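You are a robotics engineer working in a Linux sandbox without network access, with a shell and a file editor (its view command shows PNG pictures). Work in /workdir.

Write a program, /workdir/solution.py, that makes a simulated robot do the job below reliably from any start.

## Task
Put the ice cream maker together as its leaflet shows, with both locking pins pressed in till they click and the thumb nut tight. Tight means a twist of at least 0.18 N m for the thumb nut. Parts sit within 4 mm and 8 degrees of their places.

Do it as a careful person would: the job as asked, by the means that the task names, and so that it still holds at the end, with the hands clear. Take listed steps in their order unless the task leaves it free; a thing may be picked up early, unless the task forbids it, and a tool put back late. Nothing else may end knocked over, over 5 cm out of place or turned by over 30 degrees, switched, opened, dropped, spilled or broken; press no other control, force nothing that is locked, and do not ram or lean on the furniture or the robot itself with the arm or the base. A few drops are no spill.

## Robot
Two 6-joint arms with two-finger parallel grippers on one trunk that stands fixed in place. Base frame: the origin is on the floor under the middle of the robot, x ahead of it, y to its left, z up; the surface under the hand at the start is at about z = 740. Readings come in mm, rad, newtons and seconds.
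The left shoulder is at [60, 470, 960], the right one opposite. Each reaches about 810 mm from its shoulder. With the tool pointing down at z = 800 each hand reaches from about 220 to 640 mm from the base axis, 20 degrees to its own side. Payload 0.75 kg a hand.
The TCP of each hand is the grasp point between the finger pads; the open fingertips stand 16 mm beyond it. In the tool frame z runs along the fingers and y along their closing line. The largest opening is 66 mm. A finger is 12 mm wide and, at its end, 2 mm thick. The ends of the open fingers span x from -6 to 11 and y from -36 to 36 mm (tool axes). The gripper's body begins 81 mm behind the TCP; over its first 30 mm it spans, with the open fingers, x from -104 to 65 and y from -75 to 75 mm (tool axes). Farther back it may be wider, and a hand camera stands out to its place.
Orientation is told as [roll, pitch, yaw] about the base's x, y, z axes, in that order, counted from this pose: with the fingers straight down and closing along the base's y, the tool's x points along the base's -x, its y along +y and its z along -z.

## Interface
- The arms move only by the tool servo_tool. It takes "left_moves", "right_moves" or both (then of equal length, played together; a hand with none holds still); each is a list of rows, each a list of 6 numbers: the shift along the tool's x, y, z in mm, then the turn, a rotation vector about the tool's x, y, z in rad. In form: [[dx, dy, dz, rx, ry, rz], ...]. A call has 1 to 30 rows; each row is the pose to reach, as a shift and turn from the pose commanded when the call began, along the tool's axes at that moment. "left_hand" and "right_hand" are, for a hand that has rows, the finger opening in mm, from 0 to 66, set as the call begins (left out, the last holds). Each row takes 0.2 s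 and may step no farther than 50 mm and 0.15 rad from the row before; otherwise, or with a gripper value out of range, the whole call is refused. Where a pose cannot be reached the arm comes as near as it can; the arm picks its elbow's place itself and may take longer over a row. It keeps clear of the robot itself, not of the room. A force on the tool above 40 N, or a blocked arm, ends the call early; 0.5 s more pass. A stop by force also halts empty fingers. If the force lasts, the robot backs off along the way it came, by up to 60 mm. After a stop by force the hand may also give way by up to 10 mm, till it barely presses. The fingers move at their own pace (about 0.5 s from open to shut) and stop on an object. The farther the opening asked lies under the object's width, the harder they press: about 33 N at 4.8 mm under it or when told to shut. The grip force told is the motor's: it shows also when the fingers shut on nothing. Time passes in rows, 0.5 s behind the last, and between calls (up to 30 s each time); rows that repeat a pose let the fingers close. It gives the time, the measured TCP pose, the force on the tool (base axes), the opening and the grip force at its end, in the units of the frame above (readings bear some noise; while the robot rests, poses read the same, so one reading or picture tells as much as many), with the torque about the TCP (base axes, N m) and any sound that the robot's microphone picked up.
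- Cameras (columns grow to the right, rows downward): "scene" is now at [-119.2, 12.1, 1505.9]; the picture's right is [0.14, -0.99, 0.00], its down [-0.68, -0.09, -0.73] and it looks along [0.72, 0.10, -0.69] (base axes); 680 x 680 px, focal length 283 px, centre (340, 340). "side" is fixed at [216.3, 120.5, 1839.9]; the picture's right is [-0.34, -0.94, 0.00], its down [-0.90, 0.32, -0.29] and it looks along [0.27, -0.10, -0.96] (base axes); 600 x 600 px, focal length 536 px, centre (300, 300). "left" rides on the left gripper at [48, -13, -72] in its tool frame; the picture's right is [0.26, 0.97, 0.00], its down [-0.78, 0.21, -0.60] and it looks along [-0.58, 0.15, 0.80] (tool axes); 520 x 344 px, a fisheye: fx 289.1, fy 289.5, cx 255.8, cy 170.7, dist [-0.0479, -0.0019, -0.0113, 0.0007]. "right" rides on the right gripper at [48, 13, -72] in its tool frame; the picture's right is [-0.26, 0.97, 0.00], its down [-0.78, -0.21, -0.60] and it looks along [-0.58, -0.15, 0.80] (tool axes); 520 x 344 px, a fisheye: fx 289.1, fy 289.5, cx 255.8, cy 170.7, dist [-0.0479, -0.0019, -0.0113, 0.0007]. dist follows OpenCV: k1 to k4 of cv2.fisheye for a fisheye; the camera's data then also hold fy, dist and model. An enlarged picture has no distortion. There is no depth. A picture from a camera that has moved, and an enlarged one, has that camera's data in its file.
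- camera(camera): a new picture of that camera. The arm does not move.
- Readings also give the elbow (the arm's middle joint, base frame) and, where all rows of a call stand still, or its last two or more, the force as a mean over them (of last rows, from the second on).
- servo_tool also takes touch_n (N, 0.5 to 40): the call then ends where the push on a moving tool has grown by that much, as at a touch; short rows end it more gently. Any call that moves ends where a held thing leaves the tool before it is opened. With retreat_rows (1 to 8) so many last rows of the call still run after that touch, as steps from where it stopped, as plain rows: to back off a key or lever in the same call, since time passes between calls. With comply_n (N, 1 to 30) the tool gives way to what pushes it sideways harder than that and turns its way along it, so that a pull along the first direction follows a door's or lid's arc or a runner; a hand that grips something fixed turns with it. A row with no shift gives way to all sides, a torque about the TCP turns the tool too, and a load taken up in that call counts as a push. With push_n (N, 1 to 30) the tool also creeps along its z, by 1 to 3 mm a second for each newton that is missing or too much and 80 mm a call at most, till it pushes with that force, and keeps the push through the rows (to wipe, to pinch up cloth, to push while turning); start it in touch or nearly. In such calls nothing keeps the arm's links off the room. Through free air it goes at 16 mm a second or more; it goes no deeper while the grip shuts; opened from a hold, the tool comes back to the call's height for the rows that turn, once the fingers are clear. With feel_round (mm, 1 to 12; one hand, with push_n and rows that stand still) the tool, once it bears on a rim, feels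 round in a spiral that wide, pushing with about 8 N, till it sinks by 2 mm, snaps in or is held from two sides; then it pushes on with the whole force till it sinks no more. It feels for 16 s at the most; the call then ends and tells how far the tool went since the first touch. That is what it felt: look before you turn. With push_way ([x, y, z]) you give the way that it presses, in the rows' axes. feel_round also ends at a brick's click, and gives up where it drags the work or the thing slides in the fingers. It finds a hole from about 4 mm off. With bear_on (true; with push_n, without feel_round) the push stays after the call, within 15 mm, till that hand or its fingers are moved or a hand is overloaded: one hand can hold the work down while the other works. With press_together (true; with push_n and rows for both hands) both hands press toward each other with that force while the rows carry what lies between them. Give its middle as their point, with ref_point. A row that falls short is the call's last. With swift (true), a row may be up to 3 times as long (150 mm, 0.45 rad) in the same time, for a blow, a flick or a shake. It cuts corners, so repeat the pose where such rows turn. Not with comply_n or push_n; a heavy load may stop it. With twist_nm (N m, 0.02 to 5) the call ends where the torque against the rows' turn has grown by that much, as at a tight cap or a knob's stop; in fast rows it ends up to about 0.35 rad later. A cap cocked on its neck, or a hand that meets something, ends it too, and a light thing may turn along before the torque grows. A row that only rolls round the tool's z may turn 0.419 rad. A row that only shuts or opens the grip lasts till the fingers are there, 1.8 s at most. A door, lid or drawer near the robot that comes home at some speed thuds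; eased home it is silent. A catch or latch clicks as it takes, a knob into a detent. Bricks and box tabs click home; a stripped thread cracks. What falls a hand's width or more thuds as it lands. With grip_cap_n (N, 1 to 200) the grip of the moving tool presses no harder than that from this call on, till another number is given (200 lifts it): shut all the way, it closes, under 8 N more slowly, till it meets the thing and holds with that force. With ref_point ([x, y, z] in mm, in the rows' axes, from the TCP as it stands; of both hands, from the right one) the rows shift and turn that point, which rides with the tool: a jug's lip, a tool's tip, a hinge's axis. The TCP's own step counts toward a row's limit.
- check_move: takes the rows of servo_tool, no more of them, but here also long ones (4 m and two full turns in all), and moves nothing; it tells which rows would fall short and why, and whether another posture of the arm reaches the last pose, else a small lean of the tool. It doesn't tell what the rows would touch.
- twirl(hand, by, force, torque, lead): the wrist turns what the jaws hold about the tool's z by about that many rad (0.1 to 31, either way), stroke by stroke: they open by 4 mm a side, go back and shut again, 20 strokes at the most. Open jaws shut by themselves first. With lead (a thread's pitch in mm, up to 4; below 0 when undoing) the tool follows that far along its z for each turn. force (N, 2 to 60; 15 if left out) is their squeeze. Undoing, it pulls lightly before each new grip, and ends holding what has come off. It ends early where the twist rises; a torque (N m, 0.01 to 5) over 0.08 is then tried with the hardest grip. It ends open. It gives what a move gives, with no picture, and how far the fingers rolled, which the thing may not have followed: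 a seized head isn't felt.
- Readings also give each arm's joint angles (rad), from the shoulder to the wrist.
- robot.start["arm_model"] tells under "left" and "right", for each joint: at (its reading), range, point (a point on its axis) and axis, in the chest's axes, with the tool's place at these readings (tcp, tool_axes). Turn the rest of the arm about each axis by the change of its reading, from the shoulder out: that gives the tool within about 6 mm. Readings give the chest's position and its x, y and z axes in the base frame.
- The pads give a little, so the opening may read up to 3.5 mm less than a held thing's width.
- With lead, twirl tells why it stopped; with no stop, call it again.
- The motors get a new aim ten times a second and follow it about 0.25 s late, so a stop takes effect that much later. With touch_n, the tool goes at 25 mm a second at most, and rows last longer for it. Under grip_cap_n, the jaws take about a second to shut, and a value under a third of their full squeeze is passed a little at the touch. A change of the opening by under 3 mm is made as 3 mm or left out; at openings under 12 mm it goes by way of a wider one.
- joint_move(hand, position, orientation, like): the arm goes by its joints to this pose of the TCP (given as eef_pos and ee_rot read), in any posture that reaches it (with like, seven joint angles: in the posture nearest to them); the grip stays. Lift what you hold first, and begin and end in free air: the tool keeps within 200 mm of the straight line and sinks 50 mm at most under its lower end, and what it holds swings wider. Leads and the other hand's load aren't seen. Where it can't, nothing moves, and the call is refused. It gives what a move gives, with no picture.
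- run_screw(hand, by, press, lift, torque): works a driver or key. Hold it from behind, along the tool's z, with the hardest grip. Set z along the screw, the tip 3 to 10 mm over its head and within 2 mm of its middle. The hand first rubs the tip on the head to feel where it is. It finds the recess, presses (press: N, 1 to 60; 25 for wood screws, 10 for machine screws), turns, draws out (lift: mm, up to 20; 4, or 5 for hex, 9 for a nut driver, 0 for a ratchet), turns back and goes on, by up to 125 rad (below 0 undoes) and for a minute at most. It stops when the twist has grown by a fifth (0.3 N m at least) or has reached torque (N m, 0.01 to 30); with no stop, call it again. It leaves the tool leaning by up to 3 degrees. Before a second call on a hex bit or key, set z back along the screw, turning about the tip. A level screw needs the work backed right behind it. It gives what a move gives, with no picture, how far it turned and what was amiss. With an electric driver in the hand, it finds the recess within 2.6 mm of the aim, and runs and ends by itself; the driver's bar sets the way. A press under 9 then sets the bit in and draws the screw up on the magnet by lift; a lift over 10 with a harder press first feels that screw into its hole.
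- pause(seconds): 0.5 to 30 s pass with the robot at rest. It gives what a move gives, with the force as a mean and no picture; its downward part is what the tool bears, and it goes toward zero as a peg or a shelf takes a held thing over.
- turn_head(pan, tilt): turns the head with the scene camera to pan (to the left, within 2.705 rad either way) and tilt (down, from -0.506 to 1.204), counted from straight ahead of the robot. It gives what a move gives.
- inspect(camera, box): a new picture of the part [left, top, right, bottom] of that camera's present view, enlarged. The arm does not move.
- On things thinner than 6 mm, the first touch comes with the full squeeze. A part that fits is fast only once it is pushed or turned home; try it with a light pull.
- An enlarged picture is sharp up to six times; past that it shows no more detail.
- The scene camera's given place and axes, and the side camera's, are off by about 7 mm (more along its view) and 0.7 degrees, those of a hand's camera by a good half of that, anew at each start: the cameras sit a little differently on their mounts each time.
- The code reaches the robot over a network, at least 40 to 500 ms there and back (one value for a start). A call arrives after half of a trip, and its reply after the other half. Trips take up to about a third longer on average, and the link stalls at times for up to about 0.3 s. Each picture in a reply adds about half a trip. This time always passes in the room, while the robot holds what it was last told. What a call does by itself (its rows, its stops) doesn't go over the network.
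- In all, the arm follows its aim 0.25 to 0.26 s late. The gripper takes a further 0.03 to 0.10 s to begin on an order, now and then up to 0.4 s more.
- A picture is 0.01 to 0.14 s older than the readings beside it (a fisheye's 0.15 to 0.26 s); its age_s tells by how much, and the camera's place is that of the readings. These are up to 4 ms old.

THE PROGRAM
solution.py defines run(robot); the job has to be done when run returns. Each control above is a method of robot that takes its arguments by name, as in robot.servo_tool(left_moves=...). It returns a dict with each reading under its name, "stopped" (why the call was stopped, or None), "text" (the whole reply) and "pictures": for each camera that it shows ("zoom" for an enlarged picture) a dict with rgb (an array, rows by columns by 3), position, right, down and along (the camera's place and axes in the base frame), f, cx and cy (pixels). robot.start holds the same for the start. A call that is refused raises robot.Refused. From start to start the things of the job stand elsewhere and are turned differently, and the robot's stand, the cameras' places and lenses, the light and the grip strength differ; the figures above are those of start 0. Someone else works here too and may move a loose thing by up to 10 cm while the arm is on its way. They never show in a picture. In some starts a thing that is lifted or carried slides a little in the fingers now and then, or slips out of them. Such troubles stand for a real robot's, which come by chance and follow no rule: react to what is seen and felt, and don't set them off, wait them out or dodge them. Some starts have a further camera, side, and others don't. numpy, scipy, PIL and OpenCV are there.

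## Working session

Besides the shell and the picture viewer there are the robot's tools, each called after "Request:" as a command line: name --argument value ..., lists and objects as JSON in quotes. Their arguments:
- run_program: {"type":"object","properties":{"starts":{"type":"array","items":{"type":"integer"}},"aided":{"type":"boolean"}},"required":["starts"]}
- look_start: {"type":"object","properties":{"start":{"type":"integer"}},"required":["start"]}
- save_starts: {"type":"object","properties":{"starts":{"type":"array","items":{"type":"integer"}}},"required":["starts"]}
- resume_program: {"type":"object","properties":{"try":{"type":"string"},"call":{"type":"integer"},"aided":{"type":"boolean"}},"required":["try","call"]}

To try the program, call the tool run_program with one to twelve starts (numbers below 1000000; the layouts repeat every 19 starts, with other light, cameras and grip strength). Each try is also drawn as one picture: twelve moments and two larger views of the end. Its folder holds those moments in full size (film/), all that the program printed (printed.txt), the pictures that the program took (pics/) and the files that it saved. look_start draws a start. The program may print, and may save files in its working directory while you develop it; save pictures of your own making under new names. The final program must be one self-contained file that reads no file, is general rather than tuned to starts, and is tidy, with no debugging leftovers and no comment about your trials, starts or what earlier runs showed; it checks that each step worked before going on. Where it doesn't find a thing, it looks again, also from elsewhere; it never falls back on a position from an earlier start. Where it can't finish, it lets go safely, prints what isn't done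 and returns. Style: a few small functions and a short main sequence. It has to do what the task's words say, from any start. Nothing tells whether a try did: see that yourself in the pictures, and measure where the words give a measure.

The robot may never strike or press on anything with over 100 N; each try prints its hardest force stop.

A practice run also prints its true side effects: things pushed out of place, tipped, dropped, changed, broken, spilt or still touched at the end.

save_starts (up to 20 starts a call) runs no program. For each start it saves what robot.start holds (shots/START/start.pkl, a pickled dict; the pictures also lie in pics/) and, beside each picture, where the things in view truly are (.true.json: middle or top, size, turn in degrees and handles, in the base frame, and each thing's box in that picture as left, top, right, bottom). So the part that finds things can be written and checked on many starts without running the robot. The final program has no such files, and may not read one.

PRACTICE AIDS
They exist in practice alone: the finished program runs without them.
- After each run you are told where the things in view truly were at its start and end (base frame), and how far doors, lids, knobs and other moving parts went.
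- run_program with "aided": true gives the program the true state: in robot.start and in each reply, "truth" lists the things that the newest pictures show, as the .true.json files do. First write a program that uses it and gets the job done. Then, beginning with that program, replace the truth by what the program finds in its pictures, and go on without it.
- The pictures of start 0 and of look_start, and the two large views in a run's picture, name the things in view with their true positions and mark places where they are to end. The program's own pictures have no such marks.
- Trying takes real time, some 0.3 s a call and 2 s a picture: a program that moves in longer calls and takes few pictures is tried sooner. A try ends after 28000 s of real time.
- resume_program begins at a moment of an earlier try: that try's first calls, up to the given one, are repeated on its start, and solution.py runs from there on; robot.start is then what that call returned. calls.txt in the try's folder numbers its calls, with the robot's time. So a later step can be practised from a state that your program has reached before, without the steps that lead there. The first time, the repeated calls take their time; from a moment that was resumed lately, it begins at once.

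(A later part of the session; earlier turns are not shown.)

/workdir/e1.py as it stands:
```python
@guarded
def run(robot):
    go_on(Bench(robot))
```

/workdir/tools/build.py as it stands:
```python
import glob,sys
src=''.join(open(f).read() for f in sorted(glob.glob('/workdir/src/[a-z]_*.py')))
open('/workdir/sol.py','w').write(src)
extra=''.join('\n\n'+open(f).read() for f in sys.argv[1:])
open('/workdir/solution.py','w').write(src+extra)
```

Request:
run_program --starts '[133,134,136,137,141,144,146,147,148,149,150,151]' --aided true

```text
start 133: the program ran to its end; ended at 31 s after 9 calls; force stops 0; side effects: none; picture: runs/030_start133/film.png
truly, at the start (base frame, mm): ice cream tub middle [461.0, 93.0, 818.0], turned -11.0 degrees; ice pack middle [542.0, 445.0, 808.0], turned 0.0 degrees; ice pack middle [629.0, 429.0, 802.0], turned -45.0 degrees; ice pack middle [541.0, 325.0, 808.0], turned 0.0 degrees; ice pack middle [541.0, 265.0, 808.0], turned 0.0 degrees; cream can middle [413.0, -277.0, 803.0], turned 59.0 degrees; dasher middle [560.0, -255.0, 831.0], turned -89.0 degrees; cream can lid middle [492.0, -122.0, 757.0], turned 22.0 degrees; cross bar middle [345.0, 423.0, 764.0], turned 114.0 degrees; hand crank middle [496.0, -248.0, 775.0], turned -96.0 degrees; locking pin middle [466.0, 381.0, 757.0], turned 26.0 degrees; locking pin middle [494.0, 451.0, 756.0], turned 90.0 degrees; thumb nut middle [451.0, 286.0, 754.0], turned 180.0 degrees; cream can tray middle [494.0, -196.0, 753.0], turned -89.0 degrees; ice pack tray middle [457.0, 356.0, 755.0], turned -90.0 degrees
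truly, at the end (base frame, mm): ice cream tub middle [461.0, 93.0, 818.0], turned -11.0 degrees; ice pack middle [542.0, 445.0, 808.0], turned 0.0 degrees; ice pack middle [629.0, 429.0, 802.0], turned -45.0 degrees; ice pack middle [541.0, 325.0, 808.0], turned 0.0 degrees; ice pack middle [541.0, 265.0, 808.0], turned 0.0 degrees; cream can middle [413.0, -277.0, 803.0], turned 59.0 degrees; dasher middle [560.0, -255.0, 831.0], turned -89.0 degrees; cream can lid middle [492.0, -122.0, 757.0], turned 22.0 degrees; cross bar middle [345.0, 423.0, 764.0], turned 114.0 degrees; hand crank middle [496.0, -248.0, 775.0], turned -96.0 degrees; locking pin middle [466.0, 381.0, 757.0], turned 26.0 degrees; locking pin middle [494.0, 451.0, 756.0], turned 90.0 degrees; thumb nut middle [451.0, 286.0, 754.0], turned 180.0 degrees; ice pack tray middle [457.0, 356.0, 755.0], turned -90.0 degrees; green t-shirt middle [760.0, 562.0, 772.0], its own corners (two of the hem, then the upper outer ends) [[755.0, 641.0, 741.0], [763.0, 569.0, 741.0], [661.0, 512.0, 741.0], [836.0, 616.0, 741.0]], the middle of its top edge [737.0, 478.0, 745.0], 21% lying open
ine 670, in play
    reply = self.call("servo_tool", **{self.name + "_moves": rows.tolist()}, **options)
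  File "solution.py", line 661, in call
    reply = getattr(self.robot, control)(**arguments)
  File "solution.py", line 1718, in f
    if 'truth' in r: s.truth=r['truth'];_TRU.update({n:[(t['centre'],t['yaw'],t['tilt']) for t in r['truth'] if t['name']==n] for n in {t['name'] for t in r['truth']}})
                                                                     ~^^^^^^^
KeyError: 'yaw'

calls 9 pics 4 clock 30.40 real 50

start 134: the program ran to its end; ended at 37 s after 12 calls; force stops 0; side effects: none; picture: runs/030_start134/film.png
truly, at the start (base frame, mm): ice cream tub middle [488.0, 38.0, 818.0], turned -166.0 degrees; ice pack middle [592.0, 310.0, 802.0], turned -177.0 degrees; ice pack middle [505.0, 335.0, 808.0], turned 0.0 degrees; ice pack middle [505.0, 275.0, 808.0], turned 0.0 degrees; ice pack middle [505.0, 215.0, 808.0], turned 0.0 degrees; cream can middle [489.0, -190.0, 803.0], turned -94.0 degrees; dasher middle [481.0, -310.0, 831.0], turned -94.0 degrees; cream can lid middle [365.0, -176.0, 757.0], turned -94.0 degrees; cross bar middle [358.0, 399.0, 764.0], turned 59.0 degrees; hand crank middle [375.0, -307.0, 775.0], turned 32.0 degrees; locking pin middle [534.0, 375.0, 756.0], turned 47.0 degrees; locking pin middle [620.0, 392.0, 748.0], turned 49.0 degrees; thumb nut middle [415.0, 235.0, 754.0], turned 180.0 degrees; ice pack tray middle [420.0, 305.0, 755.0], turned -90.0 degrees; cream can tray middle [420.0, -245.0, 753.0], turned -94.0 degrees
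truly, at the end (base frame, mm): ice cream tub middle [488.0, 38.0, 818.0], turned -166.0 degrees; ice pack middle [592.0, 310.0, 802.0], turned -177.0 degrees; ice pack middle [505.0, 335.0, 808.0], turned 0.0 degrees; ice pack middle [505.0, 275.0, 808.0], turned 0.0 degrees; ice pack middle [505.0, 215.0, 808.0], turned 0.0 degrees; cream can middle [489.0, -190.0, 803.0], turned -94.0 degrees; dasher middle [481.0, -310.0, 831.0], turned -94.0 degrees; cream can lid middle [365.0, -176.0, 757.0], turned -94.0 degrees; cross bar middle [358.0, 399.0, 764.0], turned 59.0 degrees; hand crank middle [375.0, -307.0, 775.0], turned 32.0 degrees; locking pin middle [534.0, 375.0, 756.0], turned 47.0 degrees; locking pin middle [620.0, 392.0, 748.0], turned 49.0 degrees; thumb nut middle [415.0, 235.0, 754.0], turned 180.0 degrees; ice pack tray middle [420.0, 305.0, 755.0], turned -90.0 degrees; green t-shirt middle [710.0, 512.0, 772.0], its own corners (two of the hem, then the upper outer ends) [[705.0, 591.0, 741.0], [713.0, 519.0, 741.0], [611.0, 463.0, 741.0], [786.0, 566.0, 741.0]], the middle of its top edge [687.0, 428.0, 745.0], 21% lying open
ine 670, in play
    reply = self.call("servo_tool", **{self.name + "_moves": rows.tolist()}, **options)
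  File "solution.py", line 661, in call
    reply = getattr(self.robot, control)(**arguments)
  File "solution.py", line 1718, in f
    if 'truth' in r: s.truth=r['truth'];_TRU.update({n:[(t['centre'],t['yaw'],t['tilt']) for t in r['truth'] if t['name']==n] for n in {t['name'] for t in r['truth']}})
                                                                     ~^^^^^^^
KeyError: 'yaw'

calls 12 pics 5 clock 36.90 real 62

start 136: the program ran to its end; ended at 28 s after 9 calls; force stops 0; side effects: none; picture: runs/030_start136/film.png
truly, at the start (base frame, mm): ice cream tub middle [500.0, 34.0, 818.0], turned 11.0 degrees; ice pack middle [431.0, 318.0, 808.0], turned -105.0 degrees; ice pack middle [496.0, 390.0, 808.0], turned 99.0 degrees; ice pack middle [555.0, 275.0, 808.0], turned 0.0 degrees; ice pack middle [555.0, 215.0, 808.0], turned 0.0 degrees; cream can middle [482.0, -202.0, 803.0], turned 2.0 degrees; dasher middle [646.0, -259.0, 825.0], turned -128.0 degrees; cream can lid middle [385.0, -169.0, 757.0], turned -93.0 degrees; cross bar middle [333.0, 396.0, 760.0], turned -72.0 degrees; hand crank middle [402.0, -316.0, 775.0], turned 70.0 degrees; locking pin middle [475.0, 322.0, 757.0], turned -123.0 degrees; locking pin middle [609.0, 367.0, 753.0], turned -14.0 degrees; thumb nut middle [438.0, 262.0, 754.0], turned 91.0 degrees; cream can tray middle [441.0, -237.0, 753.0], turned -93.0 degrees; ice pack tray middle [470.0, 305.0, 755.0], turned -90.0 degrees
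truly, at the end (base frame, mm): ice cream tub middle [500.0, 34.0, 818.0], turned 11.0 degrees; ice pack middle [431.0, 318.0, 808.0], turned -105.0 degrees; ice pack middle [496.0, 390.0, 808.0], turned 99.0 degrees; ice pack middle [555.0, 275.0, 808.0], turned 0.0 degrees; ice pack middle [555.0, 215.0, 808.0], turned 0.0 degrees; cream can middle [482.0, -202.0, 803.0], turned 2.0 degrees; dasher middle [646.0, -259.0, 825.0], turned -128.0 degrees; cream can lid middle [385.0, -169.0, 757.0], turned -93.0 degrees; cross bar middle [333.0, 396.0, 760.0], turned -72.0 degrees; hand crank middle [402.0, -316.0, 775.0], turned 70.0 degrees; locking pin middle [475.0, 322.0, 757.0], turned -123.0 degrees; locking pin middle [609.0, 367.0, 753.0], turned -14.0 degrees; thumb nut middle [438.0, 262.0, 754.0], turned 91.0 degrees; ice pack tray middle [470.0, 305.0, 755.0], turned -90.0 degrees; green t-shirt middle [760.0, 512.0, 772.0], its own corners (two of the hem, then the upper outer ends) [[755.0, 591.0, 741.0], [763.0, 519.0, 741.0], [661.0, 462.0, 741.0], [836.0, 566.0, 741.0]], the middle of its top edge [737.0, 428.0, 745.0], 21% lying open
ine 670, in play
    reply = self.call("servo_tool", **{self.name + "_moves": rows.tolist()}, **options)
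  File "solution.py", line 661, in call
    reply = getattr(self.robot, control)(**arguments)
  File "solution.py", line 1718, in f
    if 'truth' in r: s.truth=r['truth'];_TRU.update({n:[(t['centre'],t['yaw'],t['tilt']) for t in r['truth'] if t['name']==n] for n in {t['name'] for t in r['truth']}})
                                                                     ~^^^^^^^
KeyError: 'yaw'

calls 9 pics 4 clock 28.10 real 41

start 137: the program ran to its end; ended at 33 s after 12 calls; force stops 0; side effects: none; picture: runs/030_start137/film.png
truly, at the start (base frame, mm): ice cream tub middle [488.0, 56.0, 818.0], turned -174.0 degrees; ice pack middle [653.0, 375.0, 802.0], turned -146.0 degrees; ice pack middle [470.0, 464.0, 808.0], turned -167.0 degrees; ice pack middle [448.0, 310.0, 808.0], turned 25.0 degrees; ice pack middle [555.0, 265.0, 808.0], turned 0.0 degrees; cream can middle [488.0, -186.0, 803.0], turned 32.0 degrees; dasher middle [636.0, -277.0, 825.0], turned -104.0 degrees; cream can lid middle [363.0, -174.0, 757.0], turned -84.0 degrees; cross bar middle [385.0, 355.0, 765.0], turned -90.0 degrees; hand crank middle [412.0, -288.0, 775.0], turned 159.0 degrees; locking pin middle [559.0, 325.0, 767.0], turned -97.0 degrees; locking pin middle [503.0, 333.0, 756.0], turned 38.0 degrees; thumb nut middle [553.0, 211.0, 751.0], turned -68.0 degrees; cream can tray middle [429.0, -232.0, 753.0], turned -84.0 degrees; ice pack tray middle [470.0, 355.0, 755.0], turned -90.0 degrees
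truly, at the end (base frame, mm): ice cream tub middle [488.0, 56.0, 818.0], turned -174.0 degrees; ice pack middle [653.0, 375.0, 802.0], turned -146.0 degrees; ice pack middle [470.0, 464.0, 808.0], turned -167.0 degrees; ice pack middle [448.0, 310.0, 808.0], turned 25.0 degrees; ice pack middle [555.0, 265.0, 808.0], turned 0.0 degrees; cream can middle [488.0, -186.0, 803.0], turned 32.0 degrees; dasher middle [636.0, -277.0, 825.0], turned -104.0 degrees; cream can lid middle [363.0, -174.0, 757.0], turned -84.0 degrees; cross bar middle [385.0, 355.0, 765.0], turned -90.0 degrees; hand crank middle [412.0, -288.0, 775.0], turned 159.0 degrees; locking pin middle [559.0, 325.0, 767.0], turned -97.0 degrees; locking pin middle [503.0, 333.0, 756.0], turned 38.0 degrees; thumb nut middle [553.0, 211.0, 751.0], turned -68.0 degrees; ice pack tray middle [470.0, 355.0, 755.0], turned -90.0 degrees; green t-shirt middle [760.0, 562.0, 772.0], its own corners (two of the hem, then the upper outer ends) [[755.0, 641.0, 741.0], [763.0, 569.0, 741.0], [661.0, 512.0, 741.0], [836.0, 616.0, 741.0]], the middle of its top edge [737.0, 478.0, 745.0], 21% lying open; ice cream maker leaflet middle [788.0, 81.0, 873.0], turned -77.0 degrees
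ine 670, in play
    reply = self.call("servo_tool", **{self.name + "_moves": rows.tolist()}, **options)
  File "solution.py", line 661, in call
    reply = getattr(self.robot, control)(**arguments)
  File "solution.py", line 1718, in f
    if 'truth' in r: s.truth=r['truth'];_TRU.update({n:[(t['centre'],t['yaw'],t['tilt']) for t in r['truth'] if t['name']==n] for n in {t['name'] for t in r['truth']}})
                                                                     ~^^^^^^^
KeyError: 'yaw'

calls 12 pics 5 clock 33.20 real 53

start 141: the program ran to its end; ended at 26 s after 9 calls; force stops 0; side effects: none; picture: runs/030_start141/film.png
truly, at the start (base frame, mm): ice cream tub middle [416.0, -70.0, 818.0], turned -91.0 degrees; ice pack middle [592.0, 275.0, 802.0], turned 178.0 degrees; ice pack middle [417.0, 225.0, 808.0], turned 179.0 degrees; ice pack middle [505.0, 175.0, 808.0], turned 0.0 degrees; ice pack middle [407.0, 175.0, 808.0], turned -179.0 degrees; cream can middle [485.0, -285.0, 803.0], turned -90.0 degrees; dasher middle [597.0, -330.0, 825.0], turned 15.0 degrees; cream can lid middle [363.0, -267.0, 757.0], turned -38.0 degrees; cross bar middle [335.0, 205.0, 765.0], turned -90.0 degrees; hand crank middle [331.0, -411.0, 775.0], turned 87.0 degrees; locking pin middle [604.0, 202.0, 748.0], turned 135.0 degrees; locking pin middle [415.0, 315.0, 756.0], turned 27.0 degrees; thumb nut middle [503.0, 346.0, 751.0], turned -13.0 degrees; ice pack tray middle [420.0, 205.0, 755.0], turned -90.0 degrees; cream can tray middle [420.0, -345.0, 753.0], turned -90.0 degrees
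truly, at the end (base frame, mm): ice cream tub middle [416.0, -70.0, 818.0], turned -91.0 degrees; ice pack middle [592.0, 275.0, 802.0], turned 178.0 degrees; ice pack middle [417.0, 225.0, 808.0], turned 179.0 degrees; ice pack middle [505.0, 175.0, 808.0], turned 0.0 degrees; ice pack middle [407.0, 175.0, 808.0], turned -179.0 degrees; cream can middle [485.0, -285.0, 803.0], turned -90.0 degrees; dasher middle [597.0, -330.0, 825.0], turned 15.0 degrees; cream can lid middle [363.0, -267.0, 757.0], turned -38.0 degrees; cross bar middle [335.0, 205.0, 765.0], turned -90.0 degrees; hand crank middle [331.0, -411.0, 775.0], turned 87.0 degrees; locking pin middle [604.0, 202.0, 748.0], turned 135.0 degrees; locking pin middle [415.0, 315.0, 756.0], turned 27.0 degrees; thumb nut middle [503.0, 346.0, 751.0], turned -13.0 degrees; ice pack tray middle [420.0, 205.0, 755.0], turned -90.0 degrees; cream can tray middle [420.0, -345.0, 753.0], turned -90.0 degrees; green t-shirt middle [710.0, 412.0, 772.0], its own corners (two of the hem, then the upper outer ends) [[705.0, 491.0, 741.0], [713.0, 419.0, 741.0], [611.0, 363.0, 741.0], [786.0, 466.0, 741.0]], the middle of its top edge [687.0, 328.0, 745.0], 21% lying open
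ine 670, in play
    reply = self.call("servo_tool", **{self.name + "_moves": rows.tolist()}, **options)
  File "solution.py", line 661, in call
    reply = getattr(self.robot, control)(**arguments)
  File "solution.py", line 1718, in f
    if 'truth' in r: s.truth=r['truth'];_TRU.update({n:[(t['centre'],t['yaw'],t['tilt']) for t in r['truth'] if t['name']==n] for n in {t['name'] for t in r['truth']}})
                                                                     ~^^^^^^^
KeyError: 'yaw'

calls 9 pics 4 clock 26.20 real 41

start 144: the program ran to its end; ended at 33 s after 12 calls; force stops 0; side effects: none; picture: runs/030_start144/film.png
truly, at the start (base frame, mm): ice cream tub middle [507.0, 81.0, 818.0], turned -93.0 degrees; ice pack middle [428.0, 456.0, 808.0], turned 94.0 degrees; ice pack middle [555.0, 385.0, 808.0], turned 0.0 degrees; ice pack middle [555.0, 325.0, 808.0], turned 0.0 degrees; ice pack middle [555.0, 265.0, 808.0], turned 0.0 degrees; cream can middle [493.0, -175.0, 803.0], turned -87.0 degrees; dasher middle [629.0, -149.0, 825.0], turned 39.0 degrees; cream can lid middle [368.0, -176.0, 757.0], turned -87.0 degrees; cross bar middle [385.0, 355.0, 765.0], turned -90.0 degrees; hand crank middle [418.0, -284.0, 775.0], turned 55.0 degrees; locking pin middle [607.0, 373.0, 754.0], turned 19.0 degrees; locking pin middle [606.0, 412.0, 754.0], turned 8.0 degrees; thumb nut middle [477.0, 281.0, 754.0], turned 110.0 degrees; ice pack tray middle [470.0, 355.0, 755.0], turned -90.0 degrees; cream can tray middle [431.0, -238.0, 753.0], turned -87.0 degrees
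truly, at the end (base frame, mm): ice cream tub middle [507.0, 81.0, 818.0], turned -93.0 degrees; ice pack middle [428.0, 456.0, 808.0], turned 94.0 degrees; ice pack middle [555.0, 385.0, 808.0], turned 0.0 degrees; ice pack middle [555.0, 325.0, 808.0], turned 0.0 degrees; ice pack middle [555.0, 265.0, 808.0], turned 0.0 degrees; cream can middle [493.0, -175.0, 803.0], turned -87.0 degrees; dasher middle [629.0, -149.0, 825.0], turned 39.0 degrees; cream can lid middle [368.0, -176.0, 757.0], turned -87.0 degrees; cross bar middle [385.0, 355.0, 765.0], turned -90.0 degrees; hand crank middle [418.0, -284.0, 775.0], turned 55.0 degrees; locking pin middle [607.0, 373.0, 754.0], turned 19.0 degrees; locking pin middle [606.0, 412.0, 754.0], turned 8.0 degrees; thumb nut middle [477.0, 281.0, 754.0], turned 110.0 degrees; ice pack tray middle [470.0, 355.0, 755.0], turned -90.0 degrees; green t-shirt middle [759.0, 562.0, 772.0], its own corners (two of the hem, then the upper outer ends) [[755.0, 641.0, 741.0], [763.0, 569.0, 741.0], [661.0, 513.0, 741.0], [836.0, 617.0, 741.0]], the middle of its top edge [737.0, 478.0, 745.0], 21% lying open
ine 670, in play
    reply = self.call("servo_tool", **{self.name + "_moves": rows.tolist()}, **options)
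  File "solution.py", line 661, in call
    reply = getattr(self.robot, control)(**arguments)
  File "solution.py", line 1718, in f
    if 'truth' in r: s.truth=r['truth'];_TRU.update({n:[(t['centre'],t['yaw'],t['tilt']) for t in r['truth'] if t['name']==n] for n in {t['name'] for t in r['truth']}})
                                                                     ~^^^^^^^
KeyError: 'yaw'

calls 12 pics 5 clock 32.50 real 54

start 146: the program ran to its end; ended at 36 s after 12 calls; force stops 0; side effects: none; picture: runs/030_start146/film.png
truly, at the start (base frame, mm): ice cream tub middle [489.0, 35.0, 818.0], turned 169.0 degrees; ice pack middle [383.0, 360.0, 808.0], turned 51.0 degrees; ice pack middle [445.0, 307.0, 808.0], turned -76.0 degrees; ice pack middle [505.0, 275.0, 808.0], turned 0.0 degrees; ice pack middle [365.0, 203.0, 808.0], turned 141.0 degrees; cream can middle [457.0, -196.0, 803.0], turned -95.0 degrees; dasher middle [594.0, -232.0, 825.0], turned -65.0 degrees; cream can lid middle [353.0, -156.0, 757.0], turned -36.0 degrees; cross bar middle [294.0, 377.0, 762.0], turned -88.0 degrees; hand crank middle [336.0, -330.0, 775.0], turned -15.0 degrees; locking pin middle [595.0, 318.0, 749.0], turned 138.0 degrees; locking pin middle [454.0, 389.0, 756.0], turned -150.0 degrees; thumb nut middle [394.0, 277.0, 754.0], turned 87.0 degrees; cream can tray middle [387.0, -250.0, 753.0], turned -95.0 degrees; ice pack tray middle [420.0, 305.0, 755.0], turned -90.0 degrees
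truly, at the end (base frame, mm): ice cream tub middle [489.0, 35.0, 818.0], turned 169.0 degrees; ice pack middle [383.0, 360.0, 808.0], turned 51.0 degrees; ice pack middle [445.0, 307.0, 808.0], turned -76.0 degrees; ice pack middle [505.0, 275.0, 808.0], turned 0.0 degrees; ice pack middle [365.0, 203.0, 808.0], turned 141.0 degrees; cream can middle [457.0, -196.0, 803.0], turned -95.0 degrees; dasher middle [594.0, -232.0, 825.0], turned -65.0 degrees; cream can lid middle [353.0, -156.0, 757.0], turned -36.0 degrees; cross bar middle [294.0, 377.0, 762.0], turned -88.0 degrees; hand crank middle [336.0, -330.0, 775.0], turned -15.0 degrees; locking pin middle [595.0, 318.0, 749.0], turned 138.0 degrees; locking pin middle [454.0, 389.0, 756.0], turned -150.0 degrees; thumb nut middle [394.0, 277.0, 754.0], turned 87.0 degrees; ice pack tray middle [420.0, 305.0, 755.0], turned -90.0 degrees; green t-shirt middle [709.0, 512.0, 772.0], its own corners (two of the hem, then the upper outer ends) [[705.0, 591.0, 741.0], [713.0, 519.0, 741.0], [611.0, 463.0, 741.0], [786.0, 567.0, 741.0]], the middle of its top edge [687.0, 428.0, 745.0], 21% lying open; ice cream maker leaflet middle [745.0, 59.0, 873.0], turned -91.0 degrees
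ine 670, in play
    reply = self.call("servo_tool", **{self.name + "_moves": rows.tolist()}, **options)
  File "solution.py", line 661, in call
    reply = getattr(self.robot, control)(**arguments)
  File "solution.py", line 1718, in f
    if 'truth' in r: s.truth=r['truth'];_TRU.update({n:[(t['centre'],t['yaw'],t['tilt']) for t in r['truth'] if t['name']==n] for n in {t['name'] for t in r['truth']}})
                                                                     ~^^^^^^^
KeyError: 'yaw'

calls 12 pics 5 clock 35.90 real 51

start 147: the program ran to its end; ended at 30 s after 9 calls; force stops 0; side effects: none; picture: runs/030_start147/film.png
truly, at the start (base frame, mm): ice cream tub middle [444.0, -13.0, 818.0], turned -81.0 degrees; ice pack middle [465.0, 280.0, 808.0], turned -89.0 degrees; ice pack middle [403.0, 291.0, 808.0], turned -177.0 degrees; ice pack middle [505.0, 225.0, 808.0], turned 0.0 degrees; ice pack middle [505.0, 165.0, 808.0], turned 0.0 degrees; cream can middle [458.0, -240.0, 803.0], turned -93.0 degrees; dasher middle [579.0, -333.0, 825.0], turned -80.0 degrees; cream can lid middle [301.0, -385.0, 757.0], turned 84.0 degrees; cross bar middle [335.0, 255.0, 765.0], turned -90.0 degrees; hand crank middle [348.0, -320.0, 775.0], turned 171.0 degrees; locking pin middle [399.0, 342.0, 756.0], turned -144.0 degrees; locking pin middle [584.0, 339.0, 748.0], turned -84.0 degrees; thumb nut middle [281.0, 119.0, 751.0], turned 148.0 degrees; cream can tray middle [390.0, -297.0, 753.0], turned -93.0 degrees; ice pack tray middle [420.0, 255.0, 755.0], turned -90.0 degrees; ice cream maker leaflet middle [727.0, 47.0, 873.0], turned -81.0 degrees
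truly, at the end (base frame, mm): ice cream tub middle [444.0, -13.0, 818.0], turned -81.0 degrees; ice pack middle [465.0, 280.0, 808.0], turned -89.0 degrees; ice pack middle [403.0, 291.0, 808.0], turned -177.0 degrees; ice pack middle [505.0, 225.0, 808.0], turned 0.0 degrees; ice pack middle [505.0, 165.0, 808.0], turned 0.0 degrees; cream can middle [458.0, -240.0, 803.0], turned -93.0 degrees; dasher middle [579.0, -333.0, 825.0], turned -80.0 degrees; cream can lid middle [301.0, -385.0, 757.0], turned 84.0 degrees; cross bar middle [335.0, 255.0, 765.0], turned -90.0 degrees; hand crank middle [348.0, -320.0, 775.0], turned 171.0 degrees; locking pin middle [399.0, 342.0, 756.0], turned -144.0 degrees; locking pin middle [584.0, 339.0, 748.0], turned -84.0 degrees; thumb nut middle [281.0, 119.0, 751.0], turned 148.0 degrees; ice pack tray middle [420.0, 255.0, 755.0], turned -90.0 degrees; green t-shirt middle [709.0, 462.0, 772.0], its own corners (two of the hem, then the upper outer ends) [[705.0, 541.0, 741.0], [713.0, 469.0, 741.0], [611.0, 413.0, 741.0], [786.0, 517.0, 741.0]], the middle of its top edge [687.0, 378.0, 745.0], 21% lying open; cream can tray middle [390.0, -297.0, 753.0], turned -93.0 degrees
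ine 670, in play
    reply = self.call("servo_tool", **{self.name + "_moves": rows.tolist()}, **options)
  File "solution.py", line 661, in call
    reply = getattr(self.robot, control)(**arguments)
  File "solution.py", line 1718, in f
    if 'truth' in r: s.truth=r['truth'];_TRU.update({n:[(t['centre'],t['yaw'],t['tilt']) for t in r['truth'] if t['name']==n] for n in {t['name'] for t in r['truth']}})
                                                                     ~^^^^^^^
KeyError: 'yaw'

calls 9 pics 4 clock 30.20 real 44

start 148: the program ran to its end; ended at 34 s after 12 calls; force stops 0; side effects: none; picture: runs/030_start148/film.png
truly, at the start (base frame, mm): ice cream tub middle [476.0, 23.0, 818.0], turned -87.0 degrees; ice pack middle [623.0, 296.0, 802.0], turned 66.0 degrees; ice pack middle [656.0, 379.0, 802.0], turned 167.0 degrees; ice pack middle [555.0, 275.0, 808.0], turned 0.0 degrees; ice pack middle [555.0, 215.0, 808.0], turned 0.0 degrees; cream can middle [535.0, -185.0, 803.0], turned -90.0 degrees; dasher middle [535.0, -305.0, 831.0], turned -90.0 degrees; cream can lid middle [410.0, -180.0, 757.0], turned -90.0 degrees; cross bar middle [338.0, 380.0, 761.0], turned -70.0 degrees; hand crank middle [392.0, -272.0, 775.0], turned 78.0 degrees; locking pin middle [556.0, 393.0, 756.0], turned -94.0 degrees; locking pin middle [431.0, 303.0, 756.0], turned 136.0 degrees; thumb nut middle [341.0, 164.0, 751.0], turned 23.0 degrees; ice pack tray middle [470.0, 305.0, 755.0], turned -90.0 degrees; cream can tray middle [470.0, -245.0, 753.0], turned -90.0 degrees
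truly, at the end (base frame, mm): ice cream tub middle [476.0, 23.0, 818.0], turned -87.0 degrees; ice pack middle [623.0, 296.0, 802.0], turned 66.0 degrees; ice pack middle [656.0, 379.0, 802.0], turned 167.0 degrees; ice pack middle [555.0, 275.0, 808.0], turned 0.0 degrees; ice pack middle [555.0, 215.0, 808.0], turned 0.0 degrees; cream can middle [535.0, -185.0, 803.0], turned -90.0 degrees; dasher middle [535.0, -305.0, 831.0], turned -90.0 degrees; cream can lid middle [410.0, -180.0, 757.0], turned -90.0 degrees; cross bar middle [338.0, 380.0, 761.0], turned -70.0 degrees; hand crank middle [392.0, -272.0, 775.0], turned 78.0 degrees; locking pin middle [556.0, 393.0, 756.0], turned -94.0 degrees; locking pin middle [431.0, 303.0, 756.0], turned 136.0 degrees; thumb nut middle [341.0, 164.0, 751.0], turned 23.0 degrees; ice pack tray middle [470.0, 305.0, 755.0], turned -90.0 degrees; green t-shirt middle [760.0, 512.0, 772.0], its own corners (two of the hem, then the upper outer ends) [[755.0, 591.0, 741.0], [763.0, 519.0, 741.0], [661.0, 462.0, 741.0], [836.0, 566.0, 741.0]], the middle of its top edge [737.0, 428.0, 745.0], 21% lying open; ice cream maker leaflet middle [805.0, 103.0, 873.0], turned -84.0 degrees
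ine 670, in play
    reply = self.call("servo_tool", **{self.name + "_moves": rows.tolist()}, **options)
  File "solution.py", line 661, in call
    reply = getattr(self.robot, control)(**arguments)
  File "solution.py", line 1718, in f
    if 'truth' in r: s.truth=r['truth'];_TRU.update({n:[(t['centre'],t['yaw'],t['tilt']) for t in r['truth'] if t['name']==n] for n in {t['name'] for t in r['truth']}})
                                                                     ~^^^^^^^
KeyError: 'yaw'

calls 12 pics 5 clock 33.60 real 56

start 149: the program ran to its end; ended at 26 s after 9 calls; force stops 0; side effects: none; picture: runs/030_start149/film.png
truly, at the start (base frame, mm): ice cream tub middle [416.0, 28.0, 818.0], turned 157.0 degrees; ice pack middle [603.0, 377.0, 802.0], turned -63.0 degrees; ice pack middle [597.0, 291.0, 802.0], turned 36.0 degrees; ice pack middle [505.0, 275.0, 808.0], turned 0.0 degrees; ice pack middle [505.0, 215.0, 808.0], turned 0.0 degrees; cream can middle [461.0, -209.0, 803.0], turned 52.0 degrees; dasher middle [485.0, -305.0, 831.0], turned -90.0 degrees; cream can lid middle [360.0, -180.0, 757.0], turned -90.0 degrees; cross bar middle [335.0, 305.0, 765.0], turned -90.0 degrees; hand crank middle [337.0, -305.0, 775.0], turned 92.0 degrees; locking pin middle [288.0, 367.0, 756.0], turned -177.0 degrees; locking pin middle [255.0, 344.0, 749.0], turned -69.0 degrees; thumb nut middle [430.0, 265.0, 754.0], turned 81.0 degrees; ice pack tray middle [420.0, 305.0, 755.0], turned -90.0 degrees; cream can tray middle [420.0, -245.0, 753.0], turned -90.0 degrees
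truly, at the end (base frame, mm): ice cream tub middle [416.0, 28.0, 818.0], turned 157.0 degrees; ice pack middle [603.0, 377.0, 802.0], turned -63.0 degrees; ice pack middle [597.0, 291.0, 802.0], turned 36.0 degrees; ice pack middle [505.0, 275.0, 808.0], turned 0.0 degrees; ice pack middle [505.0, 215.0, 808.0], turned 0.0 degrees; cream can middle [461.0, -209.0, 803.0], turned 52.0 degrees; dasher middle [485.0, -305.0, 831.0], turned -90.0 degrees; cream can lid middle [360.0, -180.0, 757.0], turned -90.0 degrees; cross bar middle [335.0, 305.0, 765.0], turned -90.0 degrees; hand crank middle [337.0, -305.0, 775.0], turned 92.0 degrees; locking pin middle [288.0, 367.0, 756.0], turned -177.0 degrees; locking pin middle [255.0, 344.0, 749.0], turned -69.0 degrees; thumb nut middle [430.0, 265.0, 754.0], turned 81.0 degrees; ice pack tray middle [420.0, 305.0, 755.0], turned -90.0 degrees; green t-shirt middle [709.0, 512.0, 772.0], its own corners (two of the hem, then the upper outer ends) [[705.0, 591.0, 741.0], [713.0, 519.0, 741.0], [611.0, 463.0, 741.0], [786.0, 567.0, 741.0]], the middle of its top edge [687.0, 428.0, 745.0], 21% lying open
ine 670, in play
    reply = self.call("servo_tool", **{self.name + "_moves": rows.tolist()}, **options)
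  File "solution.py", line 661, in call
    reply = getattr(self.robot, control)(**arguments)
  File "solution.py", line 1718, in f
    if 'truth' in r: s.truth=r['truth'];_TRU.update({n:[(t['centre'],t['yaw'],t['tilt']) for t in r['truth'] if t['name']==n] for n in {t['name'] for t in r['truth']}})
                                                                     ~^^^^^^^
KeyError: 'yaw'

calls 9 pics 4 clock 25.80 real 37

start 150: the program ran to its end; ended at 32 s after 12 calls; force stops 0; side effects: none; picture: runs/030_start150/film.png
truly, at the start (base frame, mm): ice cream tub middle [399.0, 23.0, 818.0], turned 18.0 degrees; ice pack middle [461.0, 405.0, 808.0], turned -105.0 degrees; ice pack middle [596.0, 331.0, 802.0], turned 52.0 degrees; ice pack middle [505.0, 275.0, 808.0], turned 0.0 degrees; ice pack middle [505.0, 215.0, 808.0], turned 0.0 degrees; cream can middle [588.0, -269.0, 797.0], turned 138.0 degrees; dasher middle [483.0, -304.0, 831.0], turned -90.0 degrees; cream can lid middle [359.0, -179.0, 757.0], turned -90.0 degrees; cross bar middle [335.0, 305.0, 765.0], turned -90.0 degrees; hand crank middle [394.0, -295.0, 775.0], turned 90.0 degrees; locking pin middle [218.0, 372.0, 751.0], turned -161.0 degrees; locking pin middle [438.0, 296.0, 756.0], turned 150.0 degrees; thumb nut middle [415.0, 235.0, 754.0], turned 180.0 degrees; cream can tray middle [418.0, -244.0, 753.0], turned -90.0 degrees; ice pack tray middle [420.0, 305.0, 755.0], turned -90.0 degrees
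truly, at the end (base frame, mm): ice cream tub middle [399.0, 23.0, 818.0], turned 18.0 degrees; ice pack middle [461.0, 405.0, 808.0], turned -105.0 degrees; ice pack middle [596.0, 331.0, 802.0], turned 52.0 degrees; ice pack middle [505.0, 275.0, 808.0], turned 0.0 degrees; ice pack middle [505.0, 215.0, 808.0], turned 0.0 degrees; cream can middle [588.0, -269.0, 797.0], turned 138.0 degrees; dasher middle [483.0, -304.0, 831.0], turned -90.0 degrees; cream can lid middle [359.0, -179.0, 757.0], turned -90.0 degrees; cross bar middle [335.0, 305.0, 765.0], turned -90.0 degrees; hand crank middle [394.0, -295.0, 775.0], turned 90.0 degrees; locking pin middle [218.0, 372.0, 751.0], turned -161.0 degrees; locking pin middle [438.0, 296.0, 756.0], turned 150.0 degrees; thumb nut middle [415.0, 235.0, 754.0], turned 180.0 degrees; ice pack tray middle [420.0, 305.0, 755.0], turned -90.0 degrees; green t-shirt middle [710.0, 512.0, 772.0], its own corners (two of the hem, then the upper outer ends) [[705.0, 591.0, 741.0], [713.0, 519.0, 741.0], [611.0, 463.0, 741.0], [786.0, 566.0, 741.0]], the middle of its top edge [687.0, 428.0, 745.0], 21% lying open
ine 670, in play
    reply = self.call("servo_tool", **{self.name + "_moves": rows.tolist()}, **options)
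  File "solution.py", line 661, in call
    reply = getattr(self.robot, control)(**arguments)
  File "solution.py", line 1718, in f
    if 'truth' in r: s.truth=r['truth'];_TRU.update({n:[(t['centre'],t['yaw'],t['tilt']) for t in r['truth'] if t['name']==n] for n in {t['name'] for t in r['truth']}})
                                                                     ~^^^^^^^
KeyError: 'yaw'

calls 12 pics 5 clock 32.00 real 49

start 151: the program ran to its end; ended at 29 s after 9 calls; force stops 0; side effects: none; picture: runs/030_start151/film.png
truly, at the start (base frame, mm): ice cream tub middle [424.0, 48.0, 818.0], turned -11.0 degrees; ice pack middle [463.0, 381.0, 808.0], turned 127.0 degrees; ice pack middle [608.0, 312.0, 802.0], turned 155.0 degrees; ice pack middle [505.0, 275.0, 808.0], turned 0.0 degrees; ice pack middle [505.0, 215.0, 808.0], turned 0.0 degrees; cream can middle [589.0, -200.0, 797.0], turned -72.0 degrees; dasher middle [458.0, -301.0, 831.0], turned -95.0 degrees; cream can lid middle [343.0, -167.0, 757.0], turned -95.0 degrees; cross bar middle [335.0, 305.0, 765.0], turned -90.0 degrees; hand crank middle [369.0, -283.0, 775.0], turned -168.0 degrees; locking pin middle [401.0, 393.0, 756.0], turned -123.0 degrees; locking pin middle [415.0, 305.0, 767.0], turned 180.0 degrees; thumb nut middle [442.0, 244.0, 754.0], turned -42.0 degrees; ice pack tray middle [420.0, 305.0, 755.0], turned -90.0 degrees; cream can tray middle [398.0, -236.0, 753.0], turned -95.0 degrees
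truly, at the end (base frame, mm): ice cream tub middle [424.0, 48.0, 818.0], turned -11.0 degrees; ice pack middle [463.0, 381.0, 808.0], turned 127.0 degrees; ice pack middle [608.0, 312.0, 802.0], turned 155.0 degrees; ice pack middle [505.0, 275.0, 808.0], turned 0.0 degrees; ice pack middle [505.0, 215.0, 808.0], turned 0.0 degrees; cream can middle [589.0, -200.0, 797.0], turned -72.0 degrees; dasher middle [458.0, -301.0, 831.0], turned -95.0 degrees; cream can lid middle [343.0, -167.0, 757.0], turned -95.0 degrees; cross bar middle [335.0, 305.0, 765.0], turned -90.0 degrees; hand crank middle [369.0, -283.0, 775.0], turned -168.0 degrees; locking pin middle [401.0, 393.0, 756.0], turned -123.0 degrees; locking pin middle [415.0, 305.0, 767.0], turned 180.0 degrees; thumb nut middle [442.0, 244.0, 754.0], turned -42.0 degrees; ice pack tray middle [420.0, 305.0, 755.0], turned -90.0 degrees; green t-shirt middle [710.0, 512.0, 772.0], its own corners (two of the hem, then the upper outer ends) [[705.0, 591.0, 741.0], [713.0, 519.0, 741.0], [611.0, 463.0, 741.0], [786.0, 566.0, 741.0]], the middle of its top edge [687.0, 428.0, 745.0], 21% lying open
ine 670, in play
    reply = self.call("servo_tool", **{self.name + "_moves": rows.tolist()}, **options)
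  File "solution.py", line 661, in call
    reply = getattr(self.robot, control)(**arguments)
  File "solution.py", line 1718, in f
    if 'truth' in r: s.truth=r['truth'];_TRU.update({n:[(t['centre'],t['yaw'],t['tilt']) for t in r['truth'] if t['name']==n] for n in {t['name'] for t in r['truth']}})
                                                                     ~^^^^^^^
KeyError: 'yaw'

calls 9 pics 4 clock 28.90 real 46
```

```bash
cd /workdir && sed -i "s/_TRU.update({n:\[(t\['centre'\],t\['yaw'\],t\['tilt'\])/_TRU.update({n:[(t.get('centre'),t.get('yaw'),t.get('tilt'))/" tools/dev.py && grep -c "t.get('yaw')" tools/dev.py && python3 tools/build.py tools/dev.py e1.py && python3 -m py_compile solution.py && rm -rf runs/030_*
```

```text
1
```

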